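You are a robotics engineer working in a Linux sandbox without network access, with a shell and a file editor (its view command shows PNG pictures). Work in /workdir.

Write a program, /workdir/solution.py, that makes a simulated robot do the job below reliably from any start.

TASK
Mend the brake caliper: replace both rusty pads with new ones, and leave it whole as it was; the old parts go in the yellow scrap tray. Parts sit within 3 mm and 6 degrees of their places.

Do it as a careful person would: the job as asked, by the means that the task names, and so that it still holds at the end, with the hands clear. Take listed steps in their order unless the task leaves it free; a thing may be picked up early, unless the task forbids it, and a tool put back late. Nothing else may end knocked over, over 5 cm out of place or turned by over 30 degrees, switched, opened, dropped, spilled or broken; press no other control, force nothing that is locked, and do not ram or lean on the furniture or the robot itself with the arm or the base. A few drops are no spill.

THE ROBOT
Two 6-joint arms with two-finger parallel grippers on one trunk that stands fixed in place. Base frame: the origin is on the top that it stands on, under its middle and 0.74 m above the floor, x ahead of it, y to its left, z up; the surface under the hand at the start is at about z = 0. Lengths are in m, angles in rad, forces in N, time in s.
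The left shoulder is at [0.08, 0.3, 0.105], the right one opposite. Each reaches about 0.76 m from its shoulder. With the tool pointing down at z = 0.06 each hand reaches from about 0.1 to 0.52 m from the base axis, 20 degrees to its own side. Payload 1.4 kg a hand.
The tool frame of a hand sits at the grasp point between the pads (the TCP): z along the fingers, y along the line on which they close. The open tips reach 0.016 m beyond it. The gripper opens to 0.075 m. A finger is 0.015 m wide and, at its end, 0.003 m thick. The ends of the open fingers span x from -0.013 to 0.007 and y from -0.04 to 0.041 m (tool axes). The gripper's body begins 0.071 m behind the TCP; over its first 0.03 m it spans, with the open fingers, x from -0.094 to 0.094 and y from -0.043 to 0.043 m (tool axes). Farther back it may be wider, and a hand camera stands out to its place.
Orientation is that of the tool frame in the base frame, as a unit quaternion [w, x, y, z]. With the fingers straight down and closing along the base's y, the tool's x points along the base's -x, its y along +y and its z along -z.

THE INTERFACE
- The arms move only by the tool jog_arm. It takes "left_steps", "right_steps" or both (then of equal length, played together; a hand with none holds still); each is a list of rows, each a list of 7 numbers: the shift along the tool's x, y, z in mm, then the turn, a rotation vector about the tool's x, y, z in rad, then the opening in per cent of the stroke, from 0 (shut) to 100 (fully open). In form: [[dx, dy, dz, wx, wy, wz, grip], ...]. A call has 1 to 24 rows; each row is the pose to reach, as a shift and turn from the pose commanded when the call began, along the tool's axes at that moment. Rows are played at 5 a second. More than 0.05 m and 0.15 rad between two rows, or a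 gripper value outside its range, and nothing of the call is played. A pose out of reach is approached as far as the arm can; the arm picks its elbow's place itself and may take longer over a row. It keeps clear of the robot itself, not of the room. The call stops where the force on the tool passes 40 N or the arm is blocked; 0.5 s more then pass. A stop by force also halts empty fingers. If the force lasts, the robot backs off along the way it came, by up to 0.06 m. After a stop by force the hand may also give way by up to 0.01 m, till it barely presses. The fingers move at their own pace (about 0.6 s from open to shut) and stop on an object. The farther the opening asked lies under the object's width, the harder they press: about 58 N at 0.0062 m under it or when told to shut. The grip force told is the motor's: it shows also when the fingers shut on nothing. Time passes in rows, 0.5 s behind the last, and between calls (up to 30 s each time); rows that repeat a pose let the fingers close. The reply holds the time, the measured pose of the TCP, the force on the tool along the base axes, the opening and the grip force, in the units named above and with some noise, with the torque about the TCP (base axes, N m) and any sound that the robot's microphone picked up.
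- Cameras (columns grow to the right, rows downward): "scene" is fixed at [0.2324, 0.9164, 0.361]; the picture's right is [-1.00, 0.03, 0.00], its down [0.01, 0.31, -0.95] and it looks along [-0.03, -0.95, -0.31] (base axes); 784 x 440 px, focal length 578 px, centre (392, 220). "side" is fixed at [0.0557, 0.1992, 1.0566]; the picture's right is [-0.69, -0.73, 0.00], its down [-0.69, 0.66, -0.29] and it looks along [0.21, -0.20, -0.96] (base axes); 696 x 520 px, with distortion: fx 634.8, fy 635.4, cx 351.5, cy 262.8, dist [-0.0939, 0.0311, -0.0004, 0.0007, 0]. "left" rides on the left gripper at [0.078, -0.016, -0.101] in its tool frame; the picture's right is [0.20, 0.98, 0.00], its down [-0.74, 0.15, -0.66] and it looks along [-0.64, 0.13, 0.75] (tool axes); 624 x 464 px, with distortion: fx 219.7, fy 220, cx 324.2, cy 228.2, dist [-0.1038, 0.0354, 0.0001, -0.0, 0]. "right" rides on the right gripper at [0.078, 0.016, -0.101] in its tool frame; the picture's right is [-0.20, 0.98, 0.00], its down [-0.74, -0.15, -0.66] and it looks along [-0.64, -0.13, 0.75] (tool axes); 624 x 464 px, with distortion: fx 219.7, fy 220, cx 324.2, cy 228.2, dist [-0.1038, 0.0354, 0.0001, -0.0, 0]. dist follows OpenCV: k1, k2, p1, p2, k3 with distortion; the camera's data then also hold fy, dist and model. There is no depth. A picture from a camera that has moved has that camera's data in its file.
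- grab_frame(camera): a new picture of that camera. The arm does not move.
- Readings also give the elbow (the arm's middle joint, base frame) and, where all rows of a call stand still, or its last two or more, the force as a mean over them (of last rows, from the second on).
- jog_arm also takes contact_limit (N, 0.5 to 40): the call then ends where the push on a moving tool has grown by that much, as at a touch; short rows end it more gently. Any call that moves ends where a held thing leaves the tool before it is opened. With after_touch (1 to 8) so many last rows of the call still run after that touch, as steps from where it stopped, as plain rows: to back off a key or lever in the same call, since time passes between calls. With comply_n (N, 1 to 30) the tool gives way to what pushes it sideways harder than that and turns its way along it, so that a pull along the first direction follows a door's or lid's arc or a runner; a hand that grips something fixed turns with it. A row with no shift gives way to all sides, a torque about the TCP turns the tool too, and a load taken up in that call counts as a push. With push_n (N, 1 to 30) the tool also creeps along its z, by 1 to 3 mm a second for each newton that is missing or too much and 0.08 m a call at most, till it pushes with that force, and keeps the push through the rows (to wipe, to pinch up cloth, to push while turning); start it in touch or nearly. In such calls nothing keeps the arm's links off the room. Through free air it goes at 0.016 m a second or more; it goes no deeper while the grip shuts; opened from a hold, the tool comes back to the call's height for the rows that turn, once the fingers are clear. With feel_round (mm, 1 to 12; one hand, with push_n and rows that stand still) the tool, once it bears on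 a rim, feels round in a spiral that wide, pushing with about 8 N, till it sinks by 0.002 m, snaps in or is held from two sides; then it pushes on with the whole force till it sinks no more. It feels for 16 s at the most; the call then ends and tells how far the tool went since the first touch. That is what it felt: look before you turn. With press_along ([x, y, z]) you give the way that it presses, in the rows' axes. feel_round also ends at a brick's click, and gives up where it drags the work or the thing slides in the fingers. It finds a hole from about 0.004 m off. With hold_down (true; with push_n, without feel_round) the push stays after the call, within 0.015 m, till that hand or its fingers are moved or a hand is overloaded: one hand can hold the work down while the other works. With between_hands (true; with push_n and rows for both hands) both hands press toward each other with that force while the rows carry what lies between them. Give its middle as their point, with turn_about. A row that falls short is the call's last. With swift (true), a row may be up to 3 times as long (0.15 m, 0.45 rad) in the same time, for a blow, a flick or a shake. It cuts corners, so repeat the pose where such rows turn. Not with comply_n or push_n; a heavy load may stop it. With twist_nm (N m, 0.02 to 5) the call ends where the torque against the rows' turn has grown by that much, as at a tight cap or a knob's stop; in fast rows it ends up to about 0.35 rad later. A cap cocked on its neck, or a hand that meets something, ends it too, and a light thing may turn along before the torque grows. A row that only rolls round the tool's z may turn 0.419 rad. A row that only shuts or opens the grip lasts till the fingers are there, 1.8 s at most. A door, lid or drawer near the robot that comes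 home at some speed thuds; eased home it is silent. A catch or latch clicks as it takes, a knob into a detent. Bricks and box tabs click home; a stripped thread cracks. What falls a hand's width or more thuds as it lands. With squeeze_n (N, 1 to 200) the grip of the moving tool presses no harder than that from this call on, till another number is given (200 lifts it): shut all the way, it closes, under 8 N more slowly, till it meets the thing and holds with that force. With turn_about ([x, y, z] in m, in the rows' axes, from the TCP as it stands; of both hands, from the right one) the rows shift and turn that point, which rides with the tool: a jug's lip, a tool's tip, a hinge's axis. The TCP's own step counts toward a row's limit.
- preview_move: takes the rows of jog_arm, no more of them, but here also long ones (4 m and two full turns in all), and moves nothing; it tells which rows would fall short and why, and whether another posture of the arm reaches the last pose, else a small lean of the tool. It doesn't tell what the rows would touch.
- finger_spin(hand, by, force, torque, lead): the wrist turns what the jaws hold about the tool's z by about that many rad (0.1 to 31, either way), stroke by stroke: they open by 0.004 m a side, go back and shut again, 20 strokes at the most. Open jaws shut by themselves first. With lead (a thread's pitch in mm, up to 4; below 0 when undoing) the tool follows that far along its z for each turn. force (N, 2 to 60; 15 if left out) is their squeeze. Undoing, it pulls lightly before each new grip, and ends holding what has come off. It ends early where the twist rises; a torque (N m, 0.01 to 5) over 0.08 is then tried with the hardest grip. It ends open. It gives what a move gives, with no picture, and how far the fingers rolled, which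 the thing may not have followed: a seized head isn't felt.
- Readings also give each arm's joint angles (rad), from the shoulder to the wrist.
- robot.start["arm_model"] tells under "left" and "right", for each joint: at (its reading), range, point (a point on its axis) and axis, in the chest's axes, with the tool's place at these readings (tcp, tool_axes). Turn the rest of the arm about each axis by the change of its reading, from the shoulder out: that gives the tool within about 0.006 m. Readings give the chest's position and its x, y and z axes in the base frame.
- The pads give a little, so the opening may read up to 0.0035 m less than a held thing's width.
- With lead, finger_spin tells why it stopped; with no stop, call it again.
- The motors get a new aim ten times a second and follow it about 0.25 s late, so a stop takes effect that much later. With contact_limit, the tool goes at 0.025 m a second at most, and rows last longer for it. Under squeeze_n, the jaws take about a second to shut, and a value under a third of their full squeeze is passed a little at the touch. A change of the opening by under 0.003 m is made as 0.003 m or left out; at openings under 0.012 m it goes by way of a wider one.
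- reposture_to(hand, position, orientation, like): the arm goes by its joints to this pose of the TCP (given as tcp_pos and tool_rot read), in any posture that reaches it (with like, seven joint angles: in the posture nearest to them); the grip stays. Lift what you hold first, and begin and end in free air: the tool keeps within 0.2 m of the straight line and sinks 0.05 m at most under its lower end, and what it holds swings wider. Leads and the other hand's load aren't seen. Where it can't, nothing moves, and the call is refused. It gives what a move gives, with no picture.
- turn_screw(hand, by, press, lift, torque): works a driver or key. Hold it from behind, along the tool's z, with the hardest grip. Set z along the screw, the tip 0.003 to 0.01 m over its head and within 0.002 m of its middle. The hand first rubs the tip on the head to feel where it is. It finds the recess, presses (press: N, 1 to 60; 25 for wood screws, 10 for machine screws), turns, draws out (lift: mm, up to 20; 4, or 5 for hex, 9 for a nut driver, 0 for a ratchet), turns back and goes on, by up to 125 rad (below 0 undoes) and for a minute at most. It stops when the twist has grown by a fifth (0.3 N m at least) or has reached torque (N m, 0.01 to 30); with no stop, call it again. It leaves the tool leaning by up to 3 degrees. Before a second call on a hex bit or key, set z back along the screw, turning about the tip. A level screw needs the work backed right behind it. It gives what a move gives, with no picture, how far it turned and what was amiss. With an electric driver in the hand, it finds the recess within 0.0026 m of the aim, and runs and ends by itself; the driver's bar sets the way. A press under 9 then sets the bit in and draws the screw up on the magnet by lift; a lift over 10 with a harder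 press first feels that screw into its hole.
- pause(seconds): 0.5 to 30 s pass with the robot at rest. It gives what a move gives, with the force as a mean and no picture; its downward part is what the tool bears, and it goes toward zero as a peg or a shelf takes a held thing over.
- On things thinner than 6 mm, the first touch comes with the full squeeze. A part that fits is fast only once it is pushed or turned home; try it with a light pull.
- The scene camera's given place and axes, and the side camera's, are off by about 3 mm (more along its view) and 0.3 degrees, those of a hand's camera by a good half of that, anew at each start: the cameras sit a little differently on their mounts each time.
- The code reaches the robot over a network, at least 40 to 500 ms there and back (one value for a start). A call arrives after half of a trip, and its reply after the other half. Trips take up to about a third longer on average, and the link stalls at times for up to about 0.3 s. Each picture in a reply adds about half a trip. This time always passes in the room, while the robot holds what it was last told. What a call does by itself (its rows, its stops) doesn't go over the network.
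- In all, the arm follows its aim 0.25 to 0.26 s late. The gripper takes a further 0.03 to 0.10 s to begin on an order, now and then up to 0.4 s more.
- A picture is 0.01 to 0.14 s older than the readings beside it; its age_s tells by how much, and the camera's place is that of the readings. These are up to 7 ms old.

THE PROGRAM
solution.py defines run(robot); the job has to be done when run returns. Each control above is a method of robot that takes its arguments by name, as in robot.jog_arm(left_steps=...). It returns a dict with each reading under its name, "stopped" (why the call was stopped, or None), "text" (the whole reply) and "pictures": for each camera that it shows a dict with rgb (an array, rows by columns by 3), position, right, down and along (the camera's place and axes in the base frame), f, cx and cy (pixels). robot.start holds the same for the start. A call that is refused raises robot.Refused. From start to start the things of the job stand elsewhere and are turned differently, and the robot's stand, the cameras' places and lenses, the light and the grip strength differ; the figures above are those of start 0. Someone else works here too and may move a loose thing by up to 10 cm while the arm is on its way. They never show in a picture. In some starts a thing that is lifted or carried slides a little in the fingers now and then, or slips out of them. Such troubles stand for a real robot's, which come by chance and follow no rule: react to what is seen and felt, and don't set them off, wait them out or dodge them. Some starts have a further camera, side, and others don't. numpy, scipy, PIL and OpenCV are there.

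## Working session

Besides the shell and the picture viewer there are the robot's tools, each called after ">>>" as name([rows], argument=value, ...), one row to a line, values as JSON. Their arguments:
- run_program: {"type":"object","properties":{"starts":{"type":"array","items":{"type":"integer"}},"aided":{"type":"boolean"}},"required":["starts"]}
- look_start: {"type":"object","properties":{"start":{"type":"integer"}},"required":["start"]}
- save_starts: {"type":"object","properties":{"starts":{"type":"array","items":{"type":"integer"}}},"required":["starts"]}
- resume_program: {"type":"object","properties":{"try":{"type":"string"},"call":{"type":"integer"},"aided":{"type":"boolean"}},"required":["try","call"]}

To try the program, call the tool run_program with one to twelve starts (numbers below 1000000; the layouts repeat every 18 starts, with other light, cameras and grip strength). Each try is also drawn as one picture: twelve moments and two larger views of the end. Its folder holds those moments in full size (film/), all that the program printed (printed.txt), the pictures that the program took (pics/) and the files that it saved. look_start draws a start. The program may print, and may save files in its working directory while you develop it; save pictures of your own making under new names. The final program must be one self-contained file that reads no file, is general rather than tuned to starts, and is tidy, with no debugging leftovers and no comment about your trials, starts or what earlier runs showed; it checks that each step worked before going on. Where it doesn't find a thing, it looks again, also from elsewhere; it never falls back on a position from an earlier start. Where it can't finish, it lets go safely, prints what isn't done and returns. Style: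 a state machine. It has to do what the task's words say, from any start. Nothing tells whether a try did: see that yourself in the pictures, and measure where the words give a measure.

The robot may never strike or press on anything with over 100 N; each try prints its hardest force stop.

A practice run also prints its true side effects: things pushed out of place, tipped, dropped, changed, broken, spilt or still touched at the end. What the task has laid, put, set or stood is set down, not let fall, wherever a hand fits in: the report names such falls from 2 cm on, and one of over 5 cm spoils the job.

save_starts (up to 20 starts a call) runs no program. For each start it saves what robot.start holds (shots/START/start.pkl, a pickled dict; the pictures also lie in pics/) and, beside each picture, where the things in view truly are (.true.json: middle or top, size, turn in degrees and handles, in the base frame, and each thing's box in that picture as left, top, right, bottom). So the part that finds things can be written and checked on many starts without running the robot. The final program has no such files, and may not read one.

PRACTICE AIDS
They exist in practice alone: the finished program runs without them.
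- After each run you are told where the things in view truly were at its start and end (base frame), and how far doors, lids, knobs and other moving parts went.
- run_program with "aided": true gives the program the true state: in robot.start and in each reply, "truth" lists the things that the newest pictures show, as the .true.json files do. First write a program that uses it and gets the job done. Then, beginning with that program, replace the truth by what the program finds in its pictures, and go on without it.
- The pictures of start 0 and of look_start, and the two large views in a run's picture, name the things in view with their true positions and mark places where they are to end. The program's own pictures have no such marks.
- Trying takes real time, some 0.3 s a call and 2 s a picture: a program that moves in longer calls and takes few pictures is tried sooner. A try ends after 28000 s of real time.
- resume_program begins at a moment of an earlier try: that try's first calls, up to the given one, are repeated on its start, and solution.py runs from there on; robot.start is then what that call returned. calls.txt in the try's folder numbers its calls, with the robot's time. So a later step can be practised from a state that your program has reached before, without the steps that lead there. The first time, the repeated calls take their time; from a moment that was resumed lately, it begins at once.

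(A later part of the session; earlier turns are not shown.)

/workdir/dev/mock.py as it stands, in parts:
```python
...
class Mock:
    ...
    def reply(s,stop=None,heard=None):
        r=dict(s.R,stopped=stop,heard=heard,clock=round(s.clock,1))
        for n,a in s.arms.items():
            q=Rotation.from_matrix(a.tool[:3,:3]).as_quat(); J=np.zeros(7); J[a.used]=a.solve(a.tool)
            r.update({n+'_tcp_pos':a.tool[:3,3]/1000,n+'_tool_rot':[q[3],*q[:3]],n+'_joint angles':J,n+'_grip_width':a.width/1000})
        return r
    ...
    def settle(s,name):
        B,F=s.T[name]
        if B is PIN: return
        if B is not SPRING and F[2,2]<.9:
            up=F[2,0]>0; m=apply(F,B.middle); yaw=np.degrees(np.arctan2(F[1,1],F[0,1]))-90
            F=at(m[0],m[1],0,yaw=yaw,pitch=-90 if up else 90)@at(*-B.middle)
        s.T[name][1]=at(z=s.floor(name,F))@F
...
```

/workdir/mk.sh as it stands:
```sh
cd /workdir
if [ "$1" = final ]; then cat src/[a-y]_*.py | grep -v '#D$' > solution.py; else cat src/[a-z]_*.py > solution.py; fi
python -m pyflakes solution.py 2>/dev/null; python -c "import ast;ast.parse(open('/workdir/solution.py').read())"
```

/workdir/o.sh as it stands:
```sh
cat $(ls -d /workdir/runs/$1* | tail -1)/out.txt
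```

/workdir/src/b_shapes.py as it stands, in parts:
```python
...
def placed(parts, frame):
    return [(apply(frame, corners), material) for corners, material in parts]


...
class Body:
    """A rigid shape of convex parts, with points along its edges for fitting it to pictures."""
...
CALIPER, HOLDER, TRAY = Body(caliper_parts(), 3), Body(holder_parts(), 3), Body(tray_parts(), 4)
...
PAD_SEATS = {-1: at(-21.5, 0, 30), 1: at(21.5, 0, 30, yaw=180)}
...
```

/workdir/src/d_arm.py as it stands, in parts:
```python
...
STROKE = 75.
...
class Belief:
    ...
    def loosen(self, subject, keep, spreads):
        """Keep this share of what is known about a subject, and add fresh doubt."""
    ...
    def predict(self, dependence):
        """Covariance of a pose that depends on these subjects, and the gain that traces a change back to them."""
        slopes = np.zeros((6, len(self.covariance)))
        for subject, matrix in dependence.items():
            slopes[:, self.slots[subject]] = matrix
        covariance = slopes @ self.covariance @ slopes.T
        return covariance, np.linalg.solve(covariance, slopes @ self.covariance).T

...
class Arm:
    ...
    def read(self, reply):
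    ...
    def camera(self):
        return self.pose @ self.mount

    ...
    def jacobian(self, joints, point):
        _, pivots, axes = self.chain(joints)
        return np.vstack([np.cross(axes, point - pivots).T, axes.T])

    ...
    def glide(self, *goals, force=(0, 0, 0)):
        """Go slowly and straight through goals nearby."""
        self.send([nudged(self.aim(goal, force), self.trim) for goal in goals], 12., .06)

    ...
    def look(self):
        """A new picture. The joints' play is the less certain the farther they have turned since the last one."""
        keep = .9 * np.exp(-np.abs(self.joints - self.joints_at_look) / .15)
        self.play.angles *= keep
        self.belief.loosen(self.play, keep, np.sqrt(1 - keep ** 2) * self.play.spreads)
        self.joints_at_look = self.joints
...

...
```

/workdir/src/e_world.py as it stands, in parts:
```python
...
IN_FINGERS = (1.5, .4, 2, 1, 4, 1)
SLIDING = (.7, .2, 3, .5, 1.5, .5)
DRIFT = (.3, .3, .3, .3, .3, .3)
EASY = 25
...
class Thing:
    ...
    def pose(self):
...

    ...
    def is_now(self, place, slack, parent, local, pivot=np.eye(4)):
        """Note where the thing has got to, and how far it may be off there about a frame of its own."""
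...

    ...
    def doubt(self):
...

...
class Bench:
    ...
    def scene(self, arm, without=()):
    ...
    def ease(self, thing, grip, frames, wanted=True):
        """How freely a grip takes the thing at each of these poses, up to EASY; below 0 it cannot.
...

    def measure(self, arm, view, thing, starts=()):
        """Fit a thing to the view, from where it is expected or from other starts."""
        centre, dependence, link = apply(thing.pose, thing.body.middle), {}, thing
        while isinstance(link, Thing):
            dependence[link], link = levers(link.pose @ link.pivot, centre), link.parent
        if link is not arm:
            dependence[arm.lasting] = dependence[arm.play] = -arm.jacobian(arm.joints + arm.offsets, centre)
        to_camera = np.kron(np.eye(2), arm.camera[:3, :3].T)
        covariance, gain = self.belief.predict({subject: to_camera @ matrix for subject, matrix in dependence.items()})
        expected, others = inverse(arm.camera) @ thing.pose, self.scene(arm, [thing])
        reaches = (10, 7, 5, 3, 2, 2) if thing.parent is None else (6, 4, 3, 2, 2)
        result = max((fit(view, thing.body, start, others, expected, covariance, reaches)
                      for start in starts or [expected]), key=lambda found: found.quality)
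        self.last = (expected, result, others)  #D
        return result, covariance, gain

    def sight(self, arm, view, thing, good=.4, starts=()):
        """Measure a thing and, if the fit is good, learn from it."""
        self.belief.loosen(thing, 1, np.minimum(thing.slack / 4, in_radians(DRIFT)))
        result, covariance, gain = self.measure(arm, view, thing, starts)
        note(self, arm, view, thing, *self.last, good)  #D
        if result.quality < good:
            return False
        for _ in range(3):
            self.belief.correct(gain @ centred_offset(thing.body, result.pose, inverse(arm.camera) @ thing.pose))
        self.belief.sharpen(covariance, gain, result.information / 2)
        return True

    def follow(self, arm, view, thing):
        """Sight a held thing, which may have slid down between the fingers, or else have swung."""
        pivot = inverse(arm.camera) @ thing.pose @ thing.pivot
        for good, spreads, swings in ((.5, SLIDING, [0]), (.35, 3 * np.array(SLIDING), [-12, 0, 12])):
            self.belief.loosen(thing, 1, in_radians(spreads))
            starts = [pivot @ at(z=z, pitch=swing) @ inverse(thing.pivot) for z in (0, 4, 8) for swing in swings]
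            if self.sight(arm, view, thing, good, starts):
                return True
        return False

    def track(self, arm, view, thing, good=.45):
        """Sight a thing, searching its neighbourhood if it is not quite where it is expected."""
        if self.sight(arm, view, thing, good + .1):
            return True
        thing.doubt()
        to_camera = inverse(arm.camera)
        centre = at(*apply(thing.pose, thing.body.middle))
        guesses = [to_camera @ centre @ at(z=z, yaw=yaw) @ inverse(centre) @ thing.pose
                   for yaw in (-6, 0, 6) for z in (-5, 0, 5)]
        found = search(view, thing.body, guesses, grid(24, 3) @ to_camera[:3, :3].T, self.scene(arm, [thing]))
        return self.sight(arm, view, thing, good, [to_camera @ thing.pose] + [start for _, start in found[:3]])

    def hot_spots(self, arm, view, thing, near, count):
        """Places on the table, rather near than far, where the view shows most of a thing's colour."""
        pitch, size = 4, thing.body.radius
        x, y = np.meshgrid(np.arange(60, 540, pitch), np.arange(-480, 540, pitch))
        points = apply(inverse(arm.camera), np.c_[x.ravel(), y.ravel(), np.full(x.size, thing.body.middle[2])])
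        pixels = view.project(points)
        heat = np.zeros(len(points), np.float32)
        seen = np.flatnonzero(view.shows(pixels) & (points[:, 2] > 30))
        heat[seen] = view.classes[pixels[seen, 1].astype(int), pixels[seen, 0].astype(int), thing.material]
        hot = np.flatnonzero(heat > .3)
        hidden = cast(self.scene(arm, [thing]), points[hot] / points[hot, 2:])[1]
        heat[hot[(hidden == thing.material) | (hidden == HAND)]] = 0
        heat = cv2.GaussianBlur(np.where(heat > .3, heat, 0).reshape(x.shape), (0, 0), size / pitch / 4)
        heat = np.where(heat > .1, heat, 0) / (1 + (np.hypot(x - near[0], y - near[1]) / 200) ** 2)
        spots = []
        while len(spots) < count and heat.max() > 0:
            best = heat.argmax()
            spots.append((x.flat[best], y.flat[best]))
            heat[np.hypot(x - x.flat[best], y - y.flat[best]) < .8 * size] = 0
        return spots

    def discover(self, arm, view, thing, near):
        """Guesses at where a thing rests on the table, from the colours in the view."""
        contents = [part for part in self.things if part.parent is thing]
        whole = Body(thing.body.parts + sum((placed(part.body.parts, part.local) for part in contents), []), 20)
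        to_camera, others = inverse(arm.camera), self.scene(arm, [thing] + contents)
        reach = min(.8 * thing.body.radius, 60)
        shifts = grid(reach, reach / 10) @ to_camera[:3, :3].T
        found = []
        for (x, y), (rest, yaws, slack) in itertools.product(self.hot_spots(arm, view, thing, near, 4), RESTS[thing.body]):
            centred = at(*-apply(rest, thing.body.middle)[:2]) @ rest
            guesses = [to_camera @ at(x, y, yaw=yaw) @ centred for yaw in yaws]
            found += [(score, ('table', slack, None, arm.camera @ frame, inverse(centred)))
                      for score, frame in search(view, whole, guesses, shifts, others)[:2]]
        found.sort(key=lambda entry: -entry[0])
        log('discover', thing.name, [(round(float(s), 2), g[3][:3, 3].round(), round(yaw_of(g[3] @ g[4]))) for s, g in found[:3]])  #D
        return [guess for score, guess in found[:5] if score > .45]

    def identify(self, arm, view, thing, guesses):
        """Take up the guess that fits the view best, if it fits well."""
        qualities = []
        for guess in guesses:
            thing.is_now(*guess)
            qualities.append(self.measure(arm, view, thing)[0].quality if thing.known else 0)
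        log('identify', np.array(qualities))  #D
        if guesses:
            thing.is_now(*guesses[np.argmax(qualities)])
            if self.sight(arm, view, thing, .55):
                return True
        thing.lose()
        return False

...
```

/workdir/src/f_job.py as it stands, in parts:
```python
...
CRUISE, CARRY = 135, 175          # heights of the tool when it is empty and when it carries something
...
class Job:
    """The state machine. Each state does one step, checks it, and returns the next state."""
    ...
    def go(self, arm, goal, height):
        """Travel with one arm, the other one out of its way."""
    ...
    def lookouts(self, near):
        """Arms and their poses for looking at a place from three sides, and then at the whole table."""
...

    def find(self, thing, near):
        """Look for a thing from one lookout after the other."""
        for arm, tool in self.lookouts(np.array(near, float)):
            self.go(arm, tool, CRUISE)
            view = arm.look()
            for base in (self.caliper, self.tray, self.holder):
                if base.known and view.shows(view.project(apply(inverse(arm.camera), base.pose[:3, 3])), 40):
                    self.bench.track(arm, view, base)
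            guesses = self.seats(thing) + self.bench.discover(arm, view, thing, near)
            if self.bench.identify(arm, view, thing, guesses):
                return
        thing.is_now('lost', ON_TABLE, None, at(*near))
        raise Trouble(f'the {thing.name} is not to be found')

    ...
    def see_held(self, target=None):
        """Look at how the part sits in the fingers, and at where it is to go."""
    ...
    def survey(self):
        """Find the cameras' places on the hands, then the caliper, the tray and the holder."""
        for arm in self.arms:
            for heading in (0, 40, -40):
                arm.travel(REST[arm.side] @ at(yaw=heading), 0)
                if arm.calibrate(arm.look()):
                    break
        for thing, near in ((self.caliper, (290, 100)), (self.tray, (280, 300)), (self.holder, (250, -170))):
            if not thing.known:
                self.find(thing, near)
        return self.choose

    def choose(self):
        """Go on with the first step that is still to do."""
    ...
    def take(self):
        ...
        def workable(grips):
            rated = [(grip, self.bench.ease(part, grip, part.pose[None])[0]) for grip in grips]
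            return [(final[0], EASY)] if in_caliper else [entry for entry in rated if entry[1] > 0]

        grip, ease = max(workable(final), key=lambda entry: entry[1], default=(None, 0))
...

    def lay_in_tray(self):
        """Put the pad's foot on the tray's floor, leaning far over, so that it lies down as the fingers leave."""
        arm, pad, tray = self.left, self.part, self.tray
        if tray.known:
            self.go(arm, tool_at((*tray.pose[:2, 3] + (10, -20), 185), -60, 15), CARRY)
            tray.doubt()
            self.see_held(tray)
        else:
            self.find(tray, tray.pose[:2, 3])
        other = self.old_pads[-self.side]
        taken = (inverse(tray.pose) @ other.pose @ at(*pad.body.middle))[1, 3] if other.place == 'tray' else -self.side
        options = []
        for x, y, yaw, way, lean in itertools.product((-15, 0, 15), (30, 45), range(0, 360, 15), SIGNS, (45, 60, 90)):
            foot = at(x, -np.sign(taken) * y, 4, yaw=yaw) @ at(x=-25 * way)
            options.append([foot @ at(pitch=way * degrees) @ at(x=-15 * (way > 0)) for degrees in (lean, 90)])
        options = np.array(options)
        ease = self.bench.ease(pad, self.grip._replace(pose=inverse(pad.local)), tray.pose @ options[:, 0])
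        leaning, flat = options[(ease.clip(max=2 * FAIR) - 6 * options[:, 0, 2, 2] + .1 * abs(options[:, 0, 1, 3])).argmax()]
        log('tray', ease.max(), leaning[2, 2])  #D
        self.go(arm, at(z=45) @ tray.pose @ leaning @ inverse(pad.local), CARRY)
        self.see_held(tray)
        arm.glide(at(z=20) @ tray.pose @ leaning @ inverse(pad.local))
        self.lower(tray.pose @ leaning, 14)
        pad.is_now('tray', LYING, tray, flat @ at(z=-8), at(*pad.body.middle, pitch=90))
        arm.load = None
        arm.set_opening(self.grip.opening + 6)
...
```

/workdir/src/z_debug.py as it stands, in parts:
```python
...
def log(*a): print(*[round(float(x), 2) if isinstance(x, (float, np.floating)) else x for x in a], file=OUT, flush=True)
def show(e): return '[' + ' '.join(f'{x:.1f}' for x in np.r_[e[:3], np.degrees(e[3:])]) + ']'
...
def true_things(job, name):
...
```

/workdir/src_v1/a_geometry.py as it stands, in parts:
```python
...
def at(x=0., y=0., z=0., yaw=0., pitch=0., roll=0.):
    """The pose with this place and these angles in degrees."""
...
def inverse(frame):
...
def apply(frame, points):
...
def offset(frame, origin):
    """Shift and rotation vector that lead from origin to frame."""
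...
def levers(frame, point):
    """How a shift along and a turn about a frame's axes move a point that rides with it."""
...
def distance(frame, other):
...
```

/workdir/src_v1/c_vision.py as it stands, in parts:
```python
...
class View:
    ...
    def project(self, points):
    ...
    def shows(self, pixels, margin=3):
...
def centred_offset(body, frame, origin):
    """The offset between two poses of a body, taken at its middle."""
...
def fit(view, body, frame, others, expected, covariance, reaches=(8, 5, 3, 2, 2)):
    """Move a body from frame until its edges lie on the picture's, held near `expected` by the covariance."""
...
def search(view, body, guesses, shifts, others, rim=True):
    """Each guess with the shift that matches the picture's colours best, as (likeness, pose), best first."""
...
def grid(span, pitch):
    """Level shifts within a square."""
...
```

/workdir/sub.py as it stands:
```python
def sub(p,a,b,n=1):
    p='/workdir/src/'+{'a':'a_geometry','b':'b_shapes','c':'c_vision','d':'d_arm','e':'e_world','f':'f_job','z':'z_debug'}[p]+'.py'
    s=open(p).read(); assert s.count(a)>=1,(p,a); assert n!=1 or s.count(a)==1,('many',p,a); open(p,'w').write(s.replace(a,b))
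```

```bash
cd /workdir && cat > /tmp/e.py <<'E'
exec(open('/workdir/sub.py').read())
sub('e',"SLIDING = (.7, .2, 3, .5, 1.5, .5)","SLIDING = (.25, .2, 3, .5, 1, .5)")
sub('e',"for good, spreads, swings in ((.5, SLIDING, [0]), (.35, 3 * np.array(SLIDING), [-12, 0, 12])):","for good, spreads, swings in ((.5, SLIDING, [0]), (.35, SWINGING, [-12, 0, 12])):")
sub('e',"DRIFT = (","SWINGING = (4, .5, 6, 2, 10, 2)\nDRIFT = (")
s=open('/workdir/src/e_world.py').read()
a=s.index("    def measure(self"); b=s.index("    def sight(self")
s=s[:a]+'''    def outline(self, arm, thing):
        """The shape to look for, with the pads that stand in it if it is the holder, and the rest of the scene."""
        contents = [part for part in self.things if part.parent is thing and part.place == 'holder']
        parts = [piece for part in contents for piece in placed(part.body.parts, part.local)]
        return Body(thing.body.parts + parts, 3) if parts else thing.body, self.scene(arm, [thing] + contents)

    def expectation(self, arm, thing, body):
        """How uncertain a thing's pose is in the camera's frame, and the gain for what is learnt about it."""
        centre, dependence, link = apply(thing.pose, body.middle), {}, thing
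        while isinstance(link, Thing):
            dependence[link], link = levers(link.pose @ link.pivot, centre), link.parent
        if link is not arm:
            dependence[arm.lasting] = dependence[arm.play] = -arm.jacobian(arm.joints + arm.offsets, centre)
        to_camera = np.kron(np.eye(2), arm.camera[:3, :3].T)
        return self.belief.predict({subject: to_camera @ matrix for subject, matrix in dependence.items()})

    def measure(self, arm, view, thing, starts=()):
        """Fit a thing to the view, from where it is expected or from other starts."""
        body, others = self.outline(arm, thing)
        covariance, gain = self.expectation(arm, thing, body)
        expected = inverse(arm.camera) @ thing.pose
        reaches = (10, 7, 5, 3, 2, 2) if thing.parent is None else (6, 4, 3, 2, 2)
        result = max((fit(view, body, start, others, expected, covariance, reaches) for start in starts or [expected]),
                     key=lambda found: found.quality)
        self.last = (expected, result, others)  #D
        return result, body, covariance, gain

'''+s[b:]
a=s.index("    def track(self"); b=s.index("    def hot_spots(self")
s=s[:a]+'''    def track(self, arm, view, thing, good=.45):
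        """Sight a thing, searching its neighbourhood if it is not quite where it is expected."""
        if self.sight(arm, view, thing, good + .15):
            return True
        self.belief.loosen(arm.play, 1, arm.play.spreads)
        if thing.body is not CALIPER:
            thing.doubt()
        body, others = self.outline(arm, thing)
        span = np.clip(2.5 * np.sqrt(np.linalg.eigvalsh(self.expectation(arm, thing, body)[0][:3, :3])[-1]), 20, 70)
        to_camera, centre = inverse(arm.camera), at(*apply(thing.pose, body.middle))
        guesses = [to_camera @ centre @ at(z=z * span, yaw=yaw) @ inverse(centre) @ thing.pose
                   for yaw in (-7, 0, 7) for z in (-.25, 0, .25)]
        found = search(view, body, guesses, grid(span, span / 10) @ to_camera[:3, :3].T, others)
        return self.sight(arm, view, thing, good, [to_camera @ thing.pose] + [start for _, start in found[:4]])

'''+s[b:]
open('/workdir/src/e_world.py','w').write(s)
sub('e',"        result, covariance, gain = self.measure(arm, view, thing, starts)","        result, body, covariance, gain = self.measure(arm, view, thing, starts)")
sub('e',"centred_offset(thing.body, result.pose,","centred_offset(body, result.pose,")
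sub('e',"""        contents = [part for part in self.things if part.parent is thing]
        whole = Body(thing.body.parts + sum((placed(part.body.parts, part.local) for part in contents), []), 20)
        to_camera, others = inverse(arm.camera), self.scene(arm, [thing] + contents)
""","""        to_camera, (whole, others) = inverse(arm.camera), self.outline(arm, thing)
""")
sub('e',"""            qualities.append(self.measure(arm, view, thing)[0].quality if thing.known else 0)
""","""            result = self.measure(arm, view, thing)[0]
            qualities.append(result.quality * min(result.count / 90, 1) * thing.known)
""")
sub('e',"        if guesses:\n            thing.is_now(*guesses[np.argmax(qualities)])\n            if self.sight(arm, view, thing, .55):","        if max(qualities, default=0) > .55:\n            thing.is_now(*guesses[np.argmax(qualities)])\n            if self.sight(arm, view, thing):")
sub('f',"""            if not thing.known:
                self.find(thing, near)
        return""","""            if not thing.known:
                self.find(thing, near)
                if np.hypot(*(thing.pose[:2, 3] - near)) > 60:
                    self.look_at(*next(self.lookouts(thing.pose[:2, 3])))
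        return""")
sub('f',"""    def find(self, thing, near):
        \"\"\"Look for a thing from one lookout after the other.\"\"\"
        for arm, tool in self.lookouts(np.array(near, float)):
            self.go(arm, tool, CRUISE)
            view = arm.look()
            for base in (self.caliper, self.tray, self.holder):
                if base.known and view.shows(view.project(apply(inverse(arm.camera), base.pose[:3, 3])), 40):
                    self.bench.track(arm, view, base)
""","""    def look_at(self, arm, tool):
        \"\"\"Take a picture from a pose, and take bearings from the big things in it.\"\"\"
        self.go(arm, tool, CRUISE)
        view = arm.look()
        for base in sorted((self.caliper, self.tray, self.holder), key=lambda base: distance(base.pose, tool)):
            if base.known and distance(base.pose, tool) < 330:
                self.bench.track(arm, view, base, .55)
        return view

    def find(self, thing, near):
        \"\"\"Look for a thing from one lookout after the other.\"\"\"
        for arm, tool in self.lookouts(np.array(near, float)):
            view = self.look_at(arm, tool)
""")
sub('f',"""            rated = [(grip, self.bench.ease(part, grip, part.pose[None])[0]) for grip in grips]
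""","""            rated = [(grip, self.bench.ease(part, grip, part.pose[None])[0]) for grip in grips
                     if grip.opening < STROKE or part.pose[2, 2] < .9]
""")
open('/workdir/src/y_test.py','w').write('''

def lay_in_tray(self):
    arm, part, seat = self.left, self.part, PAD_SEATS[self.side]
    def tool(step): return self.caliper.pose @ seat @ step @ inverse(part.local)
    for dx, dy in [(.8, 0), (.8, 2), (.8, -2), (.8, 4), (.8, -4), (.8, 6), (2, 0), (3.5, 0), (6, 0), (-.5, 0), (-2, 0)]:
        arm.glide(tool(at(x=2, z=45)), tool(at(x=2, z=53)))
        self.see_held(self.caliper)
        arm.glide(tool(at(dx, dy, 51))); arm.settle(tool(at(dx, dy, 51)))
        log('TEST', dx, dy)
        for h in (47, 44, 41, 38, 35, 32, 29, 26, 23):
            arm.glide(tool(at(dx, dy, h)))
            e = offset(part.pose, self.caliper.pose @ seat)
            t = true_things(self, 'rusty pad'); t = max(t, key=lambda t: t[0][2])
            log('   T', h, show(e), np.array(t[0]) - (14 * self.side, 0, 63), t[1:], arm.reply['left_force'][2])
            if e[2] - h > 4: break
Job.lay_in_tray = lay_in_tray
''')
E
python /tmp/e.py; sh mk.sh
```

```text
(no output)
```

>>> run_program(starts=[2], aided=true)

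```text
start 2: the program ran to its end; ended at 322 s after 259 calls; force stops 0; side effects: bp worn pad0 is still touched; picture: runs/015_start2/film.png
truly, at the start (base frame, m): new blue pad middle [0.358, -0.265, 0.043], turned -84.0 degrees; new blue pad middle [0.428, -0.258, 0.043], turned -84.0 degrees; pad spring middle [0.36, -0.05, 0.087], turned -90.0 degrees; pad pin middle [0.352, -0.026, 0.087], turned -90.0 degrees; pad pin middle [0.352, -0.074, 0.087], turned -90.0 degrees; rusty pad middle [0.346, -0.05, 0.063], turned -90.0 degrees; rusty pad middle [0.374, -0.05, 0.063], turned 90.0 degrees; scrap top [0.32, 0.205, 0.004], turned -90.0 degrees; pad holder middle [0.393, -0.261, 0.013], turned -84.0 degrees; yellow scrap tray middle [0.32, 0.205, 0.014], turned -90.0 degrees; leaflet middle [0.595, 0.104, 0.133], turned -86.0 degrees; brake pad box middle [0.67, 0.44, 0.038], turned -86.0 degrees; brake fluid bottle middle [0.68, -0.47, 0.088], turned -90.0 degrees; copper grease can middle [0.67, -0.57, 0.108], turned -105.0 degrees
truly, at the end (base frame, m): new blue pad middle [0.358, -0.265, 0.043], turned -84.0 degrees; new blue pad middle [0.428, -0.258, 0.043], turned -84.0 degrees; pad spring middle [0.219, 0.0, 0.006], turned -43.0 degrees; pad pin middle [0.284, -0.027, 0.084], turned -89.0 degrees; pad pin middle [0.28, -0.074, 0.083], turned -91.0 degrees; rusty pad middle [0.345, -0.049, 0.11], turned -90.0 degrees; rusty pad middle [0.374, -0.05, 0.063], turned 90.0 degrees; scrap top [0.32, 0.205, 0.004], turned -90.0 degrees; pad holder middle [0.393, -0.261, 0.013], turned -84.0 degrees; yellow scrap tray middle [0.32, 0.205, 0.014], turned -90.0 degrees; leaflet middle [0.595, 0.104, 0.133], turned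 -86.0 degrees
```

```bash
cd /workdir && sh o.sh 015 | cut -c1-130 | head -22;  sh o.sh 015 | grep -E 'TEST|   T|TROUBLE' | awk '/TEST/{print; next} {print $2,$3,$4,$5,"|",$9,$10,$11,$12,$13,$14,$15,$16,$17}' | cut -c1-90 | grep -vE '^(47|26) '
```

```text
== survey None None 0.0
calibrate left 0.91 [0.06 1.2  1.71]
calibrate right 0.79 [-2.61  0.17  2.99]
discover caliper [(0.76, array([348., -42.,  -0.]), 0), (0.72, array([346., -44.,  -0.]), 0), (0.68, array([348., -42.,  -0.]), 10
identify [0.78 0.78 0.8  0.78 0.15]
  #2 n0 caliper q0.79 n725 l0.81 [0.1 -6.0 -7.0 -0.8 2.6 -10.8] 
  #3 n1 caliper q0.11 n117 l0.30 [-1.6 -4.5 3.5 -0.1 -0.4 0.0] BAD
  #3 n2 caliper q0.66 n801 l0.81 [13.1 26.0 16.2 3.1 -3.8 3.1] 
discover tray [(0.93, array([314., 210.,  -0.]), 0), (0.93, array([312., 206.,   0.]), 0), (0.93, array([300., 212.,   0.]), 0)]
identify [0.72 0.71 0.49 0.22 0.65]
  #4 n3 tray q0.71 n253 l0.99 [3.9 -6.9 -2.6 0.2 0.5 -2.5] 
  #5 n4 tray q0.68 n374 l0.98 [2.2 2.6 -1.7 0.2 0.2 0.3] BAD
  #5 n5 tray q0.81 n339 l0.99 [3.7 2.3 -2.5 0.1 0.5 0.3] 
  #6 n6 caliper q0.70 n709 l0.83 [3.5 -3.3 2.0 -0.2 -0.6 0.1] 
discover holder [(0.85, array([ 386., -262.,    0.]), 0), (0.85, array([ 384., -258.,    0.]), 10), (0.82, array([ 384., -258.,   
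identify [0.87 0.87 0.87 0.87 0.86]
  #6 n7 holder q0.87 n487 l0.48 [0.9 -2.6 0.4 -0.0 -0.2 -5.6] 
  #7 n8 holder q0.77 n500 l0.57 [0.7 -7.2 -1.7 -0.2 -0.4 -0.1] 
  #7 n9 caliper q0.62 n510 l0.85 [-1.7 -0.9 -1.6 -0.2 -0.2 0.5] BAD
  #7 n10 caliper q0.70 n584 l0.84 [-2.2 -1.0 -2.7 -0.4 -0.0 0.7] 
== take pin -1 39.6
  #8 n11 caliper q0.21 n172 l0.58 [0.5 -1.9 2.1 -0.4 -0.2 0.0] BAD
TEST 0.8 0
44 [0.0 0.7 44.2 | [-1 1 45] (-90.0, 1) -2.3   
41 [0.2 -0.0 40.7 | [ 0 1 41] (-90.0, 1) -1.8  
38 [0.2 0.2 37.4 | [-1 0 38] (-90.0, 1) -0.5   
35 [0.4 0.2 35.3 | [-1 0 36] (-90.0, 1) -1.0   
32 [0.5 0.5 32.6 | [-1 1 33] (-90.0, 1) -1.8   
29 [-0.2 -0.2 28.7 | [-1 1 29] (-90.0, 1) -1.4   
23 [-0.1 -0.0 22.8 | [-1 0 23] (-90.0, 1) -1.8   
TEST 0.8 2
44 [1.9 0.9 44.0 | [ 0 1 44] (-90.0, 1) 0.2  
41 [2.1 0.1 41.6 | [ 1 0 42] (-90.0, 1) -0.7  
38 [2.0 0.4 38.4 | [ 0 0 39] (-90.0, 1) -0.3  
35 [1.3 -0.4 34.5 | [ 0 0 35] (-90.0, 1) -1.5  
32 [0.5 -0.9 32.2 | [ 0 0 32] (-90.0, 1) -0.8  
29 [1.0 -0.4 28.8 | [ 0 0 29] (-90.0, 1) -2.3  
23 [1.1 -0.2 23.2 | [-1 0 23] (-90.0, 1) -1.2   
TEST 0.8 -2
44 [0.5 -1.9 43.8 | [ 1 0 45] (-90.0, 1) -1.3  
41 [0.5 -2.0 39.1 | [ 1 0 40] (-90.0, 1) -0.1  
38 [-0.3 -2.0 35.8 | [ 0 0 36] (-90.0, 1) -1.5  
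35 [-0.1 -1.9 33.6 | [ 0 0 34] (-90.0, 1) -1.1  
32 [-0.1 -1.7 29.9 | [ 0 0 30] (-90.0, 1) -2.0  
29 [-0.1 -1.8 27.4 | [ 0 0 28] (-90.0, 1) -1.8  
23 [0.2 -1.4 21.0 | [ 0 0 21] (-90.0, 1) -2.2  
TEST 0.8 4
44 [0.9 4.5 45.7 | [ 0 6 47] (-90.0, 1) 2.8  
41 [1.0 4.7 45.3 | [ 0 6 47] (-90.0, 1) 8.0  
TEST 0.8 -4
44 [0.3 -2.5 43.6 | [-1 -2 45] (-90.0, 2) 1.1   
41 [0.5 -2.3 43.0 | [-1 -1 45] (-90.0, 1) 2.3   
38 [-0.2 -2.4 42.2 | [-1 -1 45] (-90.0, 1) 5.7   
TEST 0.8 6
44 [1.3 6.7 45.6 | [ 0 8 47] (-90.0, 1) 4.2  
41 [0.7 6.4 44.8 | [ 0 8 48] (-90.0, 1) 1.3  
38 [0.2 5.8 44.5 | [ 0 8 48] (-90.0, 1) 8.3  
TEST 2 0
44 [2.1 -1.0 42.7 | [ 2 0 44] (-90.0, 2) -1.4  
41 [2.9 -0.9 39.8 | [ 2 0 41] (-90.0, 1) -2.8  
38 [1.2 -1.3 36.8 | [ 0 0 38] (-90.0, 1) -2.2  
35 [0.9 -1.5 33.8 | [ 0 0 35] (-90.0, 2) -1.6  
32 [0.6 -1.5 30.4 | [ 0 0 31] (-90.0, 2) -1.3  
29 [0.3 -1.5 27.8 | [ 0 0 29] (-90.0, 2) -1.7  
23 [0.3 -2.0 21.6 | [ 0 0 22] (-90.0, 2) -1.6  
TEST 3.5 0
44 [2.9 0.1 42.5 | [ 1 0 43] (-90.0, 2) -1.4  
41 [3.0 -1.1 39.6 | [ 1 0 41] (-90.0, 2) -1.5  
38 [2.7 -0.5 36.7 | [ 1 0 38] (-90.0, 2) -0.9  
35 [2.5 -0.6 34.0 | [ 1 0 35] (-90.0, 2) -1.2  
32 [2.1 -0.7 30.8 | [ 1 0 32] (-90.0, 2) -1.6  
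29 [2.3 -1.0 27.0 | [ 1 0 28] (-90.0, 2) -2.5  
23 [2.7 -0.6 22.4 | [ 1 0 23] (-90.0, 2) -1.7  
TEST 6 0
44 [5.7 0.3 43.7 | [ 4 1 45] (-90.0, 2) -1.5  
41 [6.0 -0.8 41.0 | [ 5 0 42] (-90.0, 1) 0.0  
38 [5.5 -1.1 39.7 | [ 5 0 41] (-90.0, 1) 1.2  
35 [5.7 -0.8 38.4 | [ 5 0 41] (-90.0, 1) 4.8  
32 [5.7 -0.8 38.0 | [ 5 0 41] (-90.0, 1) 8.1  
TEST -0.5 0
44 [-0.7 -0.5 45.6 | [-1 1 47] (-90.0, 1) 3.0   
41 [-0.7 -1.1 44.9 | [-1 0 47] (-90.0, 1) 5.6   
38 [-0.3 -1.2 40.6 | [-1 0 42] (-90.0, 1) -0.2   
35 [-0.3 -0.9 35.6 | [-1 0 37] (-90.0, 1) -1.4   
32 [-0.2 -1.2 31.7 | [-1 0 33] (-90.0, 1) -2.3   
29 [0.2 -1.1 28.7 | [-1 0 29] (-90.0, 1) -1.6   
23 [0.1 -0.8 23.6 | [-1 0 25] (-90.0, 1) -0.7   
TEST -2 0
44 [-1.7 -0.2 45.5 | [-1 1 47] (-90.0, 1) 1.7   
41 [-1.8 -0.4 44.9 | [-1 1 47] (-90.0, 1) 3.7   
38 [-1.9 -0.6 43.9 | [-1 1 47] (-90.0, 1) 5.0   
```

```bash
cd /workdir && rm -f src/y_test.py && ls -la src dev && wc -l src/*.py && cat mk.sh && cat src/a_geometry.py src/b_shapes.py
```

```text
dev:
total 152
drwxr-xr-x  2 agent agent  4096 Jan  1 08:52 .
drwxr-xr-x 10 agent agent  4096 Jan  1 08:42 ..
-rw-r--r--  1 agent agent  2478 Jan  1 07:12 ba1.py
-rw-r--r--  1 agent agent  4375 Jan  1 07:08 base.py
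-rw-r--r--  1 agent agent  1232 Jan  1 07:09 e1.py
-rw-r--r--  1 agent agent   933 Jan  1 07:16 e2.py
-rw-r--r--  1 agent agent  1708 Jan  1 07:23 e3.py
-rw-r--r--  1 agent agent  2009 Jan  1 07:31 e4.py
-rw-r--r--  1 agent agent  3064 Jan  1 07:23 exp.py
-rw-r--r--  1 agent agent   471 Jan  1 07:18 fp.pkl
-rw-r--r--  1 agent agent  2898 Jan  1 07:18 joint.py
-rw-r--r--  1 agent agent  1582 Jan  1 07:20 lay.pkl
-rw-r--r--  1 agent agent  1431 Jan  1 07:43 lib.py
-rw-r--r--  1 agent agent   123 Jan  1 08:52 m1.py
-rw-r--r--  1 agent agent  6098 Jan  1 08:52 mock.py
-rw-r--r--  1 agent agent  5746 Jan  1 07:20 models.py
-rw-r--r--  1 agent agent  2202 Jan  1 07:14 p003.pkl
-rw-r--r--  1 agent agent  1767 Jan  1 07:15 par.pkl
-rw-r--r--  1 agent agent  1535 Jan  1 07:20 par2.pkl
-rw-r--r--  1 agent agent   521 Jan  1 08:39 plan.py
-rw-r--r--  1 agent agent  1637 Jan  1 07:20 reach.py
-rw-r--r--  1 agent agent   670 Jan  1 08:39 t1.py
-rw-r--r--  1 agent agent   494 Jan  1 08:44 t2.py
-rw-r--r--  1 agent agent  2247 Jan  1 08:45 t3.py
-rw-r--r--  1 agent agent  1071 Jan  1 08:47 t4.py
-rw-r--r--  1 agent agent  1013 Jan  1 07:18 t5.py
-rw-r--r--  1 agent agent  2077 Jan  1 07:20 t6.py
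-rw-r--r--  1 agent agent   404 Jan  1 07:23 t7.py
-rw-r--r--  1 agent agent   262 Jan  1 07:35 t8.py
-rw-r--r--  1 agent agent  1255 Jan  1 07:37 t9.py
-rw-r--r--  1 agent agent   579 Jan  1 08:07 u1.py
-rw-r--r--  1 agent agent 13142 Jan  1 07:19 vis.py

src:
total 92
drwxr-xr-x  2 agent agent  4096 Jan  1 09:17 .
drwxr-xr-x 10 agent agent  4096 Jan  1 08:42 ..
-rw-r--r--  1 agent agent  2874 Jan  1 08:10 a_geometry.py
-rw-r--r--  1 agent agent  8459 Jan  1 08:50 b_shapes.py
-rw-r--r--  1 agent agent  9477 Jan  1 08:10 c_vision.py
-rw-r--r--  1 agent agent 12188 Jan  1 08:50 d_arm.py
-rw-r--r--  1 agent agent 14115 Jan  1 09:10 e_world.py
-rw-r--r--  1 agent agent 23621 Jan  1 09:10 f_job.py
-rw-r--r--  1 agent agent  2511 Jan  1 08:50 z_debug.py
   92 src/a_geometry.py
  160 src/b_shapes.py
  175 src/c_vision.py
  237 src/d_arm.py
  248 src/e_world.py
  472 src/f_job.py
   37 src/z_debug.py
 1421 total
cd /workdir
if [ "$1" = final ]; then cat src/[a-y]_*.py | grep -v '#D$' > solution.py; else cat src/[a-z]_*.py > solution.py; fi
python -m pyflakes solution.py 2>/dev/null; python -c "import ast;ast.parse(open('/workdir/solution.py').read())"
"""Replace both rusty pads of the brake caliper with the new ones.

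The left hand draws the pins back until they hang in the near lugs, sets the spring
aside and lays the old pads in the tray. The right hand stands each new pad on the
table so that the left one can take it the right way round and lower it into the
caliper. Then the spring goes back and the pins are pressed home.

Every thing is found by fitting its shape to the pictures of the hand cameras; the same
fits tell how far each arm truly is from its readings. Lengths are in millimetres.
"""
import itertools
from collections import namedtuple

import cv2
import numpy as np
from scipy.spatial import ConvexHull
from scipy.spatial.transform import Rotation

# ----------------------------------------------------------------------------- poses


def rotation(vector):
    return cv2.Rodrigues(np.asarray(vector, float))[0]


def turn_of(matrix):
    return Rotation.from_matrix(matrix[:3, :3]).as_rotvec()


def nearest_rotation(columns):
    u, _, vt = np.linalg.svd(np.array(columns, float).T)
    return u @ vt


def pose(axes=np.eye(3), place=(0, 0, 0)):
    result = np.eye(4)
    result[:3, :3], result[:3, 3] = axes, place
    return result


def at(x=0., y=0., z=0., yaw=0., pitch=0., roll=0.):
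    """The pose with this place and these angles in degrees."""
    return pose(Rotation.from_euler('ZYX', [yaw, pitch, roll], degrees=True).as_matrix(), (x, y, z))


def inverse(frame):
    return pose(frame[:3, :3].T, -frame[:3, :3].T @ frame[:3, 3])


def apply(frame, points):
    return np.asarray(points, float) @ frame[:3, :3].T + frame[:3, 3]


def offset(frame, origin):
    """Shift and rotation vector that lead from origin to frame."""
    return np.r_[frame[:3, 3] - origin[:3, 3], turn_of(frame @ inverse(origin))]


def nudged(frame, change):
    """The frame shifted, and turned about its own origin, by an offset."""
    return pose(rotation(change[3:]) @ frame[:3, :3], frame[:3, 3] + change[:3])


def levers(frame, point):
    """How a shift along and a turn about a frame's axes move a point that rides with it."""
    axes = np.kron(np.eye(2), frame[:3, :3])
    axes[:3] += np.cross(axes[3:].T, point - frame[:3, 3]).T
    return axes


def in_radians(values):
    """Three lengths and three angles, the angles given in degrees."""
    return np.r_[values[:3], np.radians(values[3:])]


def distance(frame, other):
    return np.linalg.norm(frame[:3, 3] - other[:3, 3])


def angle(frame, other):
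    return np.degrees(np.linalg.norm(offset(frame, other)[3:]))


def yaw_of(frame):
    return np.degrees(np.arctan2(frame[1, 0], frame[0, 0]))


def tool_at(point, heading, tilt, touch=(0, 0, 0)):
    """Tool pose with its point `touch` at `point`: fingers down, then tilted towards `heading`."""
    return at(*point, yaw=heading, pitch=180 - tilt) @ at(*-np.array(touch, float))


# ---------------------------------------------------------------------------- shapes

RED, BLUE, YELLOW, RUST, STEEL, DARK, TABLE, LINING, HAND = range(9)
# Redness, yellowness and log brightness of each material, and their spreads.
COLOUR = np.array([[.55, .05, -.5], [-.25, -.24, -.5], [.06, .45, -.3], [.24, .28, -.8], [0, .01, -.25],
                   [0, .02, -1.3], [.10, .12, -.45], [.05, .09, -.9], [0, .02, -1.3]], np.float32)
SPREAD = np.array([[.17, .08, .6], [.10, .09, .6], [.07, .13, .6], [.06, .08, .6], [.035, .04, .4],
                   [.04, .05, .6], [.045, .05, .35], [.04, .05, .6], [.04, .05, .6]], np.float32)
SIGNS = (-1, 1)
AXES = {'x': [0, 1, 2], 'y': [1, 0, 2], 'z': [1, 2, 0]}


def block(x, y, z, chamfer=0.):
    """Corners of a box that spans these three ranges."""
    ranges = np.sort(np.array([x, y, z], float))
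    return np.array([ranges[range(3), ends] + chamfer * (1 - 2 * np.array(ends)) * (np.arange(3) != keep)
                     for ends in itertools.product((0, 1), repeat=3) for keep in range(3 if chamfer else 1)])


def prism(axis, span, outline):
    return np.array([[h, u, v] for h in span for u, v in outline], float)[:, AXES[axis]]


def lathe(axis, centre, profile, sides, phase=0.):
    turns = phase + np.arange(sides) * 2 * np.pi / sides
    return np.vstack([prism(axis, [h], centre + r * np.c_[np.cos(turns), np.sin(turns)]) for h, r in profile])


def placed(parts, frame):
    return [(apply(frame, corners), material) for corners, material in parts]


def caliper_parts():
    """Origin on the table under the middle; the pins run along x and are drawn towards -x."""
    parts = [(block((-75, 75), (-100, 100), (0, 8), 1.5), BLUE),
             (lathe('z', (31.9, -54), [(76, 4.6), (94.1, 4.6)], 10), DARK),
             (prism('x', (-5, 5), [(s * y, z) for s in SIGNS for y, z in ((35, 8), (35, 60), (12, 66))]), STEEL)]
    for s in SIGNS:
        parts += [(block((s * 22.2, s * 42), (-66, 66), (8, 76), 4), RED),
                  (block((-23, 23), (s * 35, s * 68), (30, 78), 4), RED),
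                  (lathe('x', (0, 48), [(s * 39, 25), (s * 51.5, 25), (s * 56, 20.5)], 24), RED),
                  (lathe('x', (s * 53.1, 57.2), [(-40, 6.8), (-48.7, 6.8)], 6), DARK)]
        for t in SIGNS:
            lug = [(t * 24 + u * y, z) for u in SIGNS for y, z in ((8, 70), (8, 91.8), (7.3, 93.6), (5.5, 94.3))]
            parts += [(prism('x', (s * 22.3, s * 42), lug), RED),
                      (lathe('z', (s * 65.2, t * 90.3), [(8, 6.9), (10.3, 6.9)], 12), STEEL),
                      (lathe('z', (s * 65.2, t * 90.3), [(8, 5.8), (14.1, 5.8)], 6), STEEL)]
    return parts


def pad_parts(paint, lining):
    """Origin at the foot of the back plate, the lining towards +x."""
    plate = [(s * y, z) for s in SIGNS for y, z in ((32, 0), (34, 2), (34, 62))]
    parts = [(prism('x', (0, 5), plate), paint)]
    for s in SIGNS:
        ear = [(s * y, z) for y, z in ((8, 61), (8, 62), (10, 66), (29.7, 66), (34, 61.8), (34, 61))]
        parts += [(prism('x', (0, 5), ear), paint), (block((3, 15), (s * 1.9, s * 30), (0, 42)), lining)]
    return parts


def pin_parts():
    """Origin at the end of the head, the shaft along +x."""
    return [(lathe('x', (0, 0), [(0, 6.2), (1, 7.2), (15.5, 7.2), (16.5, 6.2)], 6, np.pi / 6), YELLOW),
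            (lathe('x', (0, 0), [(16.5, 6.1), (17.7, 6.1)], 12), STEEL),
            (lathe('x', (0, 0), [(16.5, 2.1), (99, 2.1), (103, 1)], 12), STEEL)]


def spring_parts():
    """Origin under the middle, level with the feet of the wings; the bar runs along x."""
    wing = [(0, 12.5), (8.1, 12.5), (18, 1.5), (32.1, 1.5), (36.1, 5.2)]
    return [(block((-24.9, 24.9), (-7, 7), (12, 13)), STEEL)] + [
        (prism('x', (-9.9, 9.9), [(s * y, z - below) for y, z in stretch for below in (0, 1)]), STEEL)
        for s in SIGNS for stretch in zip(wing, wing[1:])]


def holder_parts():
    parts = [(block((-70, 70), (-45, 45), (0, 10), 1.5), DARK)]
    for slot, s in itertools.product((-35, 35), SIGNS):
        parts += [(block((slot + s * 8.1, slot + s * 13), (-39.3, 39.3), (3, 25)), DARK),
                  (block((slot - 9, slot + 9), (s * 35.7, s * 39.3), (3, 25)), DARK)]
    return parts


def tray_parts():
    parts = [(block((-77, 77), (-97, 97), (0, 4)), YELLOW)]
    for s in SIGNS:
        parts += [(block((s * 77, s * 80), (-97, 97), (0, 28)), YELLOW),
                  (block((-77, 77), (s * 97, s * 100), (0, 28)), YELLOW)]
    return parts


def finger_parts(side, material):
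    """One finger of the shut gripper, in the tool frame."""
    sections = [[(x, side * y, z) for x, outer in ((5.2, thick), (web, thin)) for y in (inner, outer)]
                for z, web, inner, thick, thin in ((16, -5.9, .4, 3.7, 3.7), (-3.8, -21.9, .3, 6, 3.6),
                                                   (-50, -65, 3.6, 23.4, 8), (-71, -94, 3.6, 23.4, 8))]
    return [(np.array(near + far), m) for near, far, m in zip(sections, sections[1:], (material, material, HAND))]


class Body:
    """A rigid shape of convex parts, with points along its edges for fitting it to pictures."""

    def __init__(self, parts, pitch=2.):
        self.parts = parts
        self.corners = np.vstack([corners for corners, _ in parts])
        self.materials = np.array([material for _, material in parts])
        self.middle = (self.corners.min(0) + self.corners.max(0)) / 2
        self.radius = np.linalg.norm(self.corners - self.middle, axis=1).max()
        planes, first, samples = [], [], []
        for corners, _ in parts:
            hull = ConvexHull(corners)
            normals = hull.equations[:, :3]
            first.append(len(planes))
            planes += list(np.unique(hull.equations.round(4), axis=0))
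            for face, (triangle, neighbours) in enumerate(zip(hull.simplices, hull.neighbors)):
                for opposite, other in enumerate(neighbours):
                    if other > face and normals[face] @ normals[other] < .9995:
                        a, b = corners[np.delete(triangle, opposite)]
                        length = np.linalg.norm(b - a)
                        count = int(length / pitch + .5)
                        samples += [(a + (b - a) * (k + .5) / count, (b - a) / length, normals[face], normals[other])
                                    for k in range(count)]
        self.planes, self.first = np.array(planes, np.float32), np.array(first)
        self.points, self.directions, self.normals_a, self.normals_b = np.array(samples).transpose(1, 0, 2)

    def cast(self, frame, rays):
        """Depth, material and face number where the camera's rays meet the body standing at frame."""
        depth, material, face = np.full(len(rays), np.inf), np.full(len(rays), -1), np.full(len(rays), -1)
        centre = apply(frame, self.middle)
        near = np.flatnonzero(centre @ centre - (rays @ centre) ** 2 / (rays ** 2).sum(1) < self.radius ** 2)
        if len(near):
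            eye = inverse(frame)[:3, 3].astype(np.float32)
            slope = self.planes[:, :3] @ (rays[near] @ frame[:3, :3]).T.astype(np.float32)
            slope[slope == 0] = 1e-9
            crossing = -(self.planes[:, :3] @ eye + self.planes[:, 3])[:, None] / slope
            inward = np.where(slope < 0, crossing, -np.inf)
            enter = np.maximum.reduceat(inward, self.first)
            leave = np.minimum.reduceat(np.where(slope > 0, crossing, np.inf), self.first)
            enter[(enter > leave) | (enter <= 0)] = np.inf
            nearest = enter.min(0)
            hit = np.isfinite(nearest)
            depth[near] = nearest
            material[near] = np.where(hit, self.materials[enter.argmin(0)], -1)
            face[near] = np.where(hit, (inward == nearest).argmax(0), -1)
        return depth, material, face


CALIPER, HOLDER, TRAY = Body(caliper_parts(), 3), Body(holder_parts(), 3), Body(tray_parts(), 4)
OLD_PAD, NEW_PAD = Body(pad_parts(RUST, DARK)), Body(pad_parts(BLUE, LINING))
PIN, SPRING = Body(pin_parts(), 1.5), Body(spring_parts(), 1.5)
FINGERS = {side: Body(finger_parts(side, HAND), 20) for side in SIGNS}
PALM = Body([(block((-94, 30), (-60, 60), (-130, -74)), HAND)], 20)

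# Where the parts belong, in the frame of the caliper or the holder.
PAD_SEATS = {-1: at(-21.5, 0, 30), 1: at(21.5, 0, 30, yaw=180)}
PIN_SEATS = {side: at(-59.7, side * 24, 87.5) for side in SIGNS}
SPRING_SEAT = at(z=81)
HOLDER_SEATS = {side: at(side * 35 - 7.5, 0, 10) for side in SIGNS}
```

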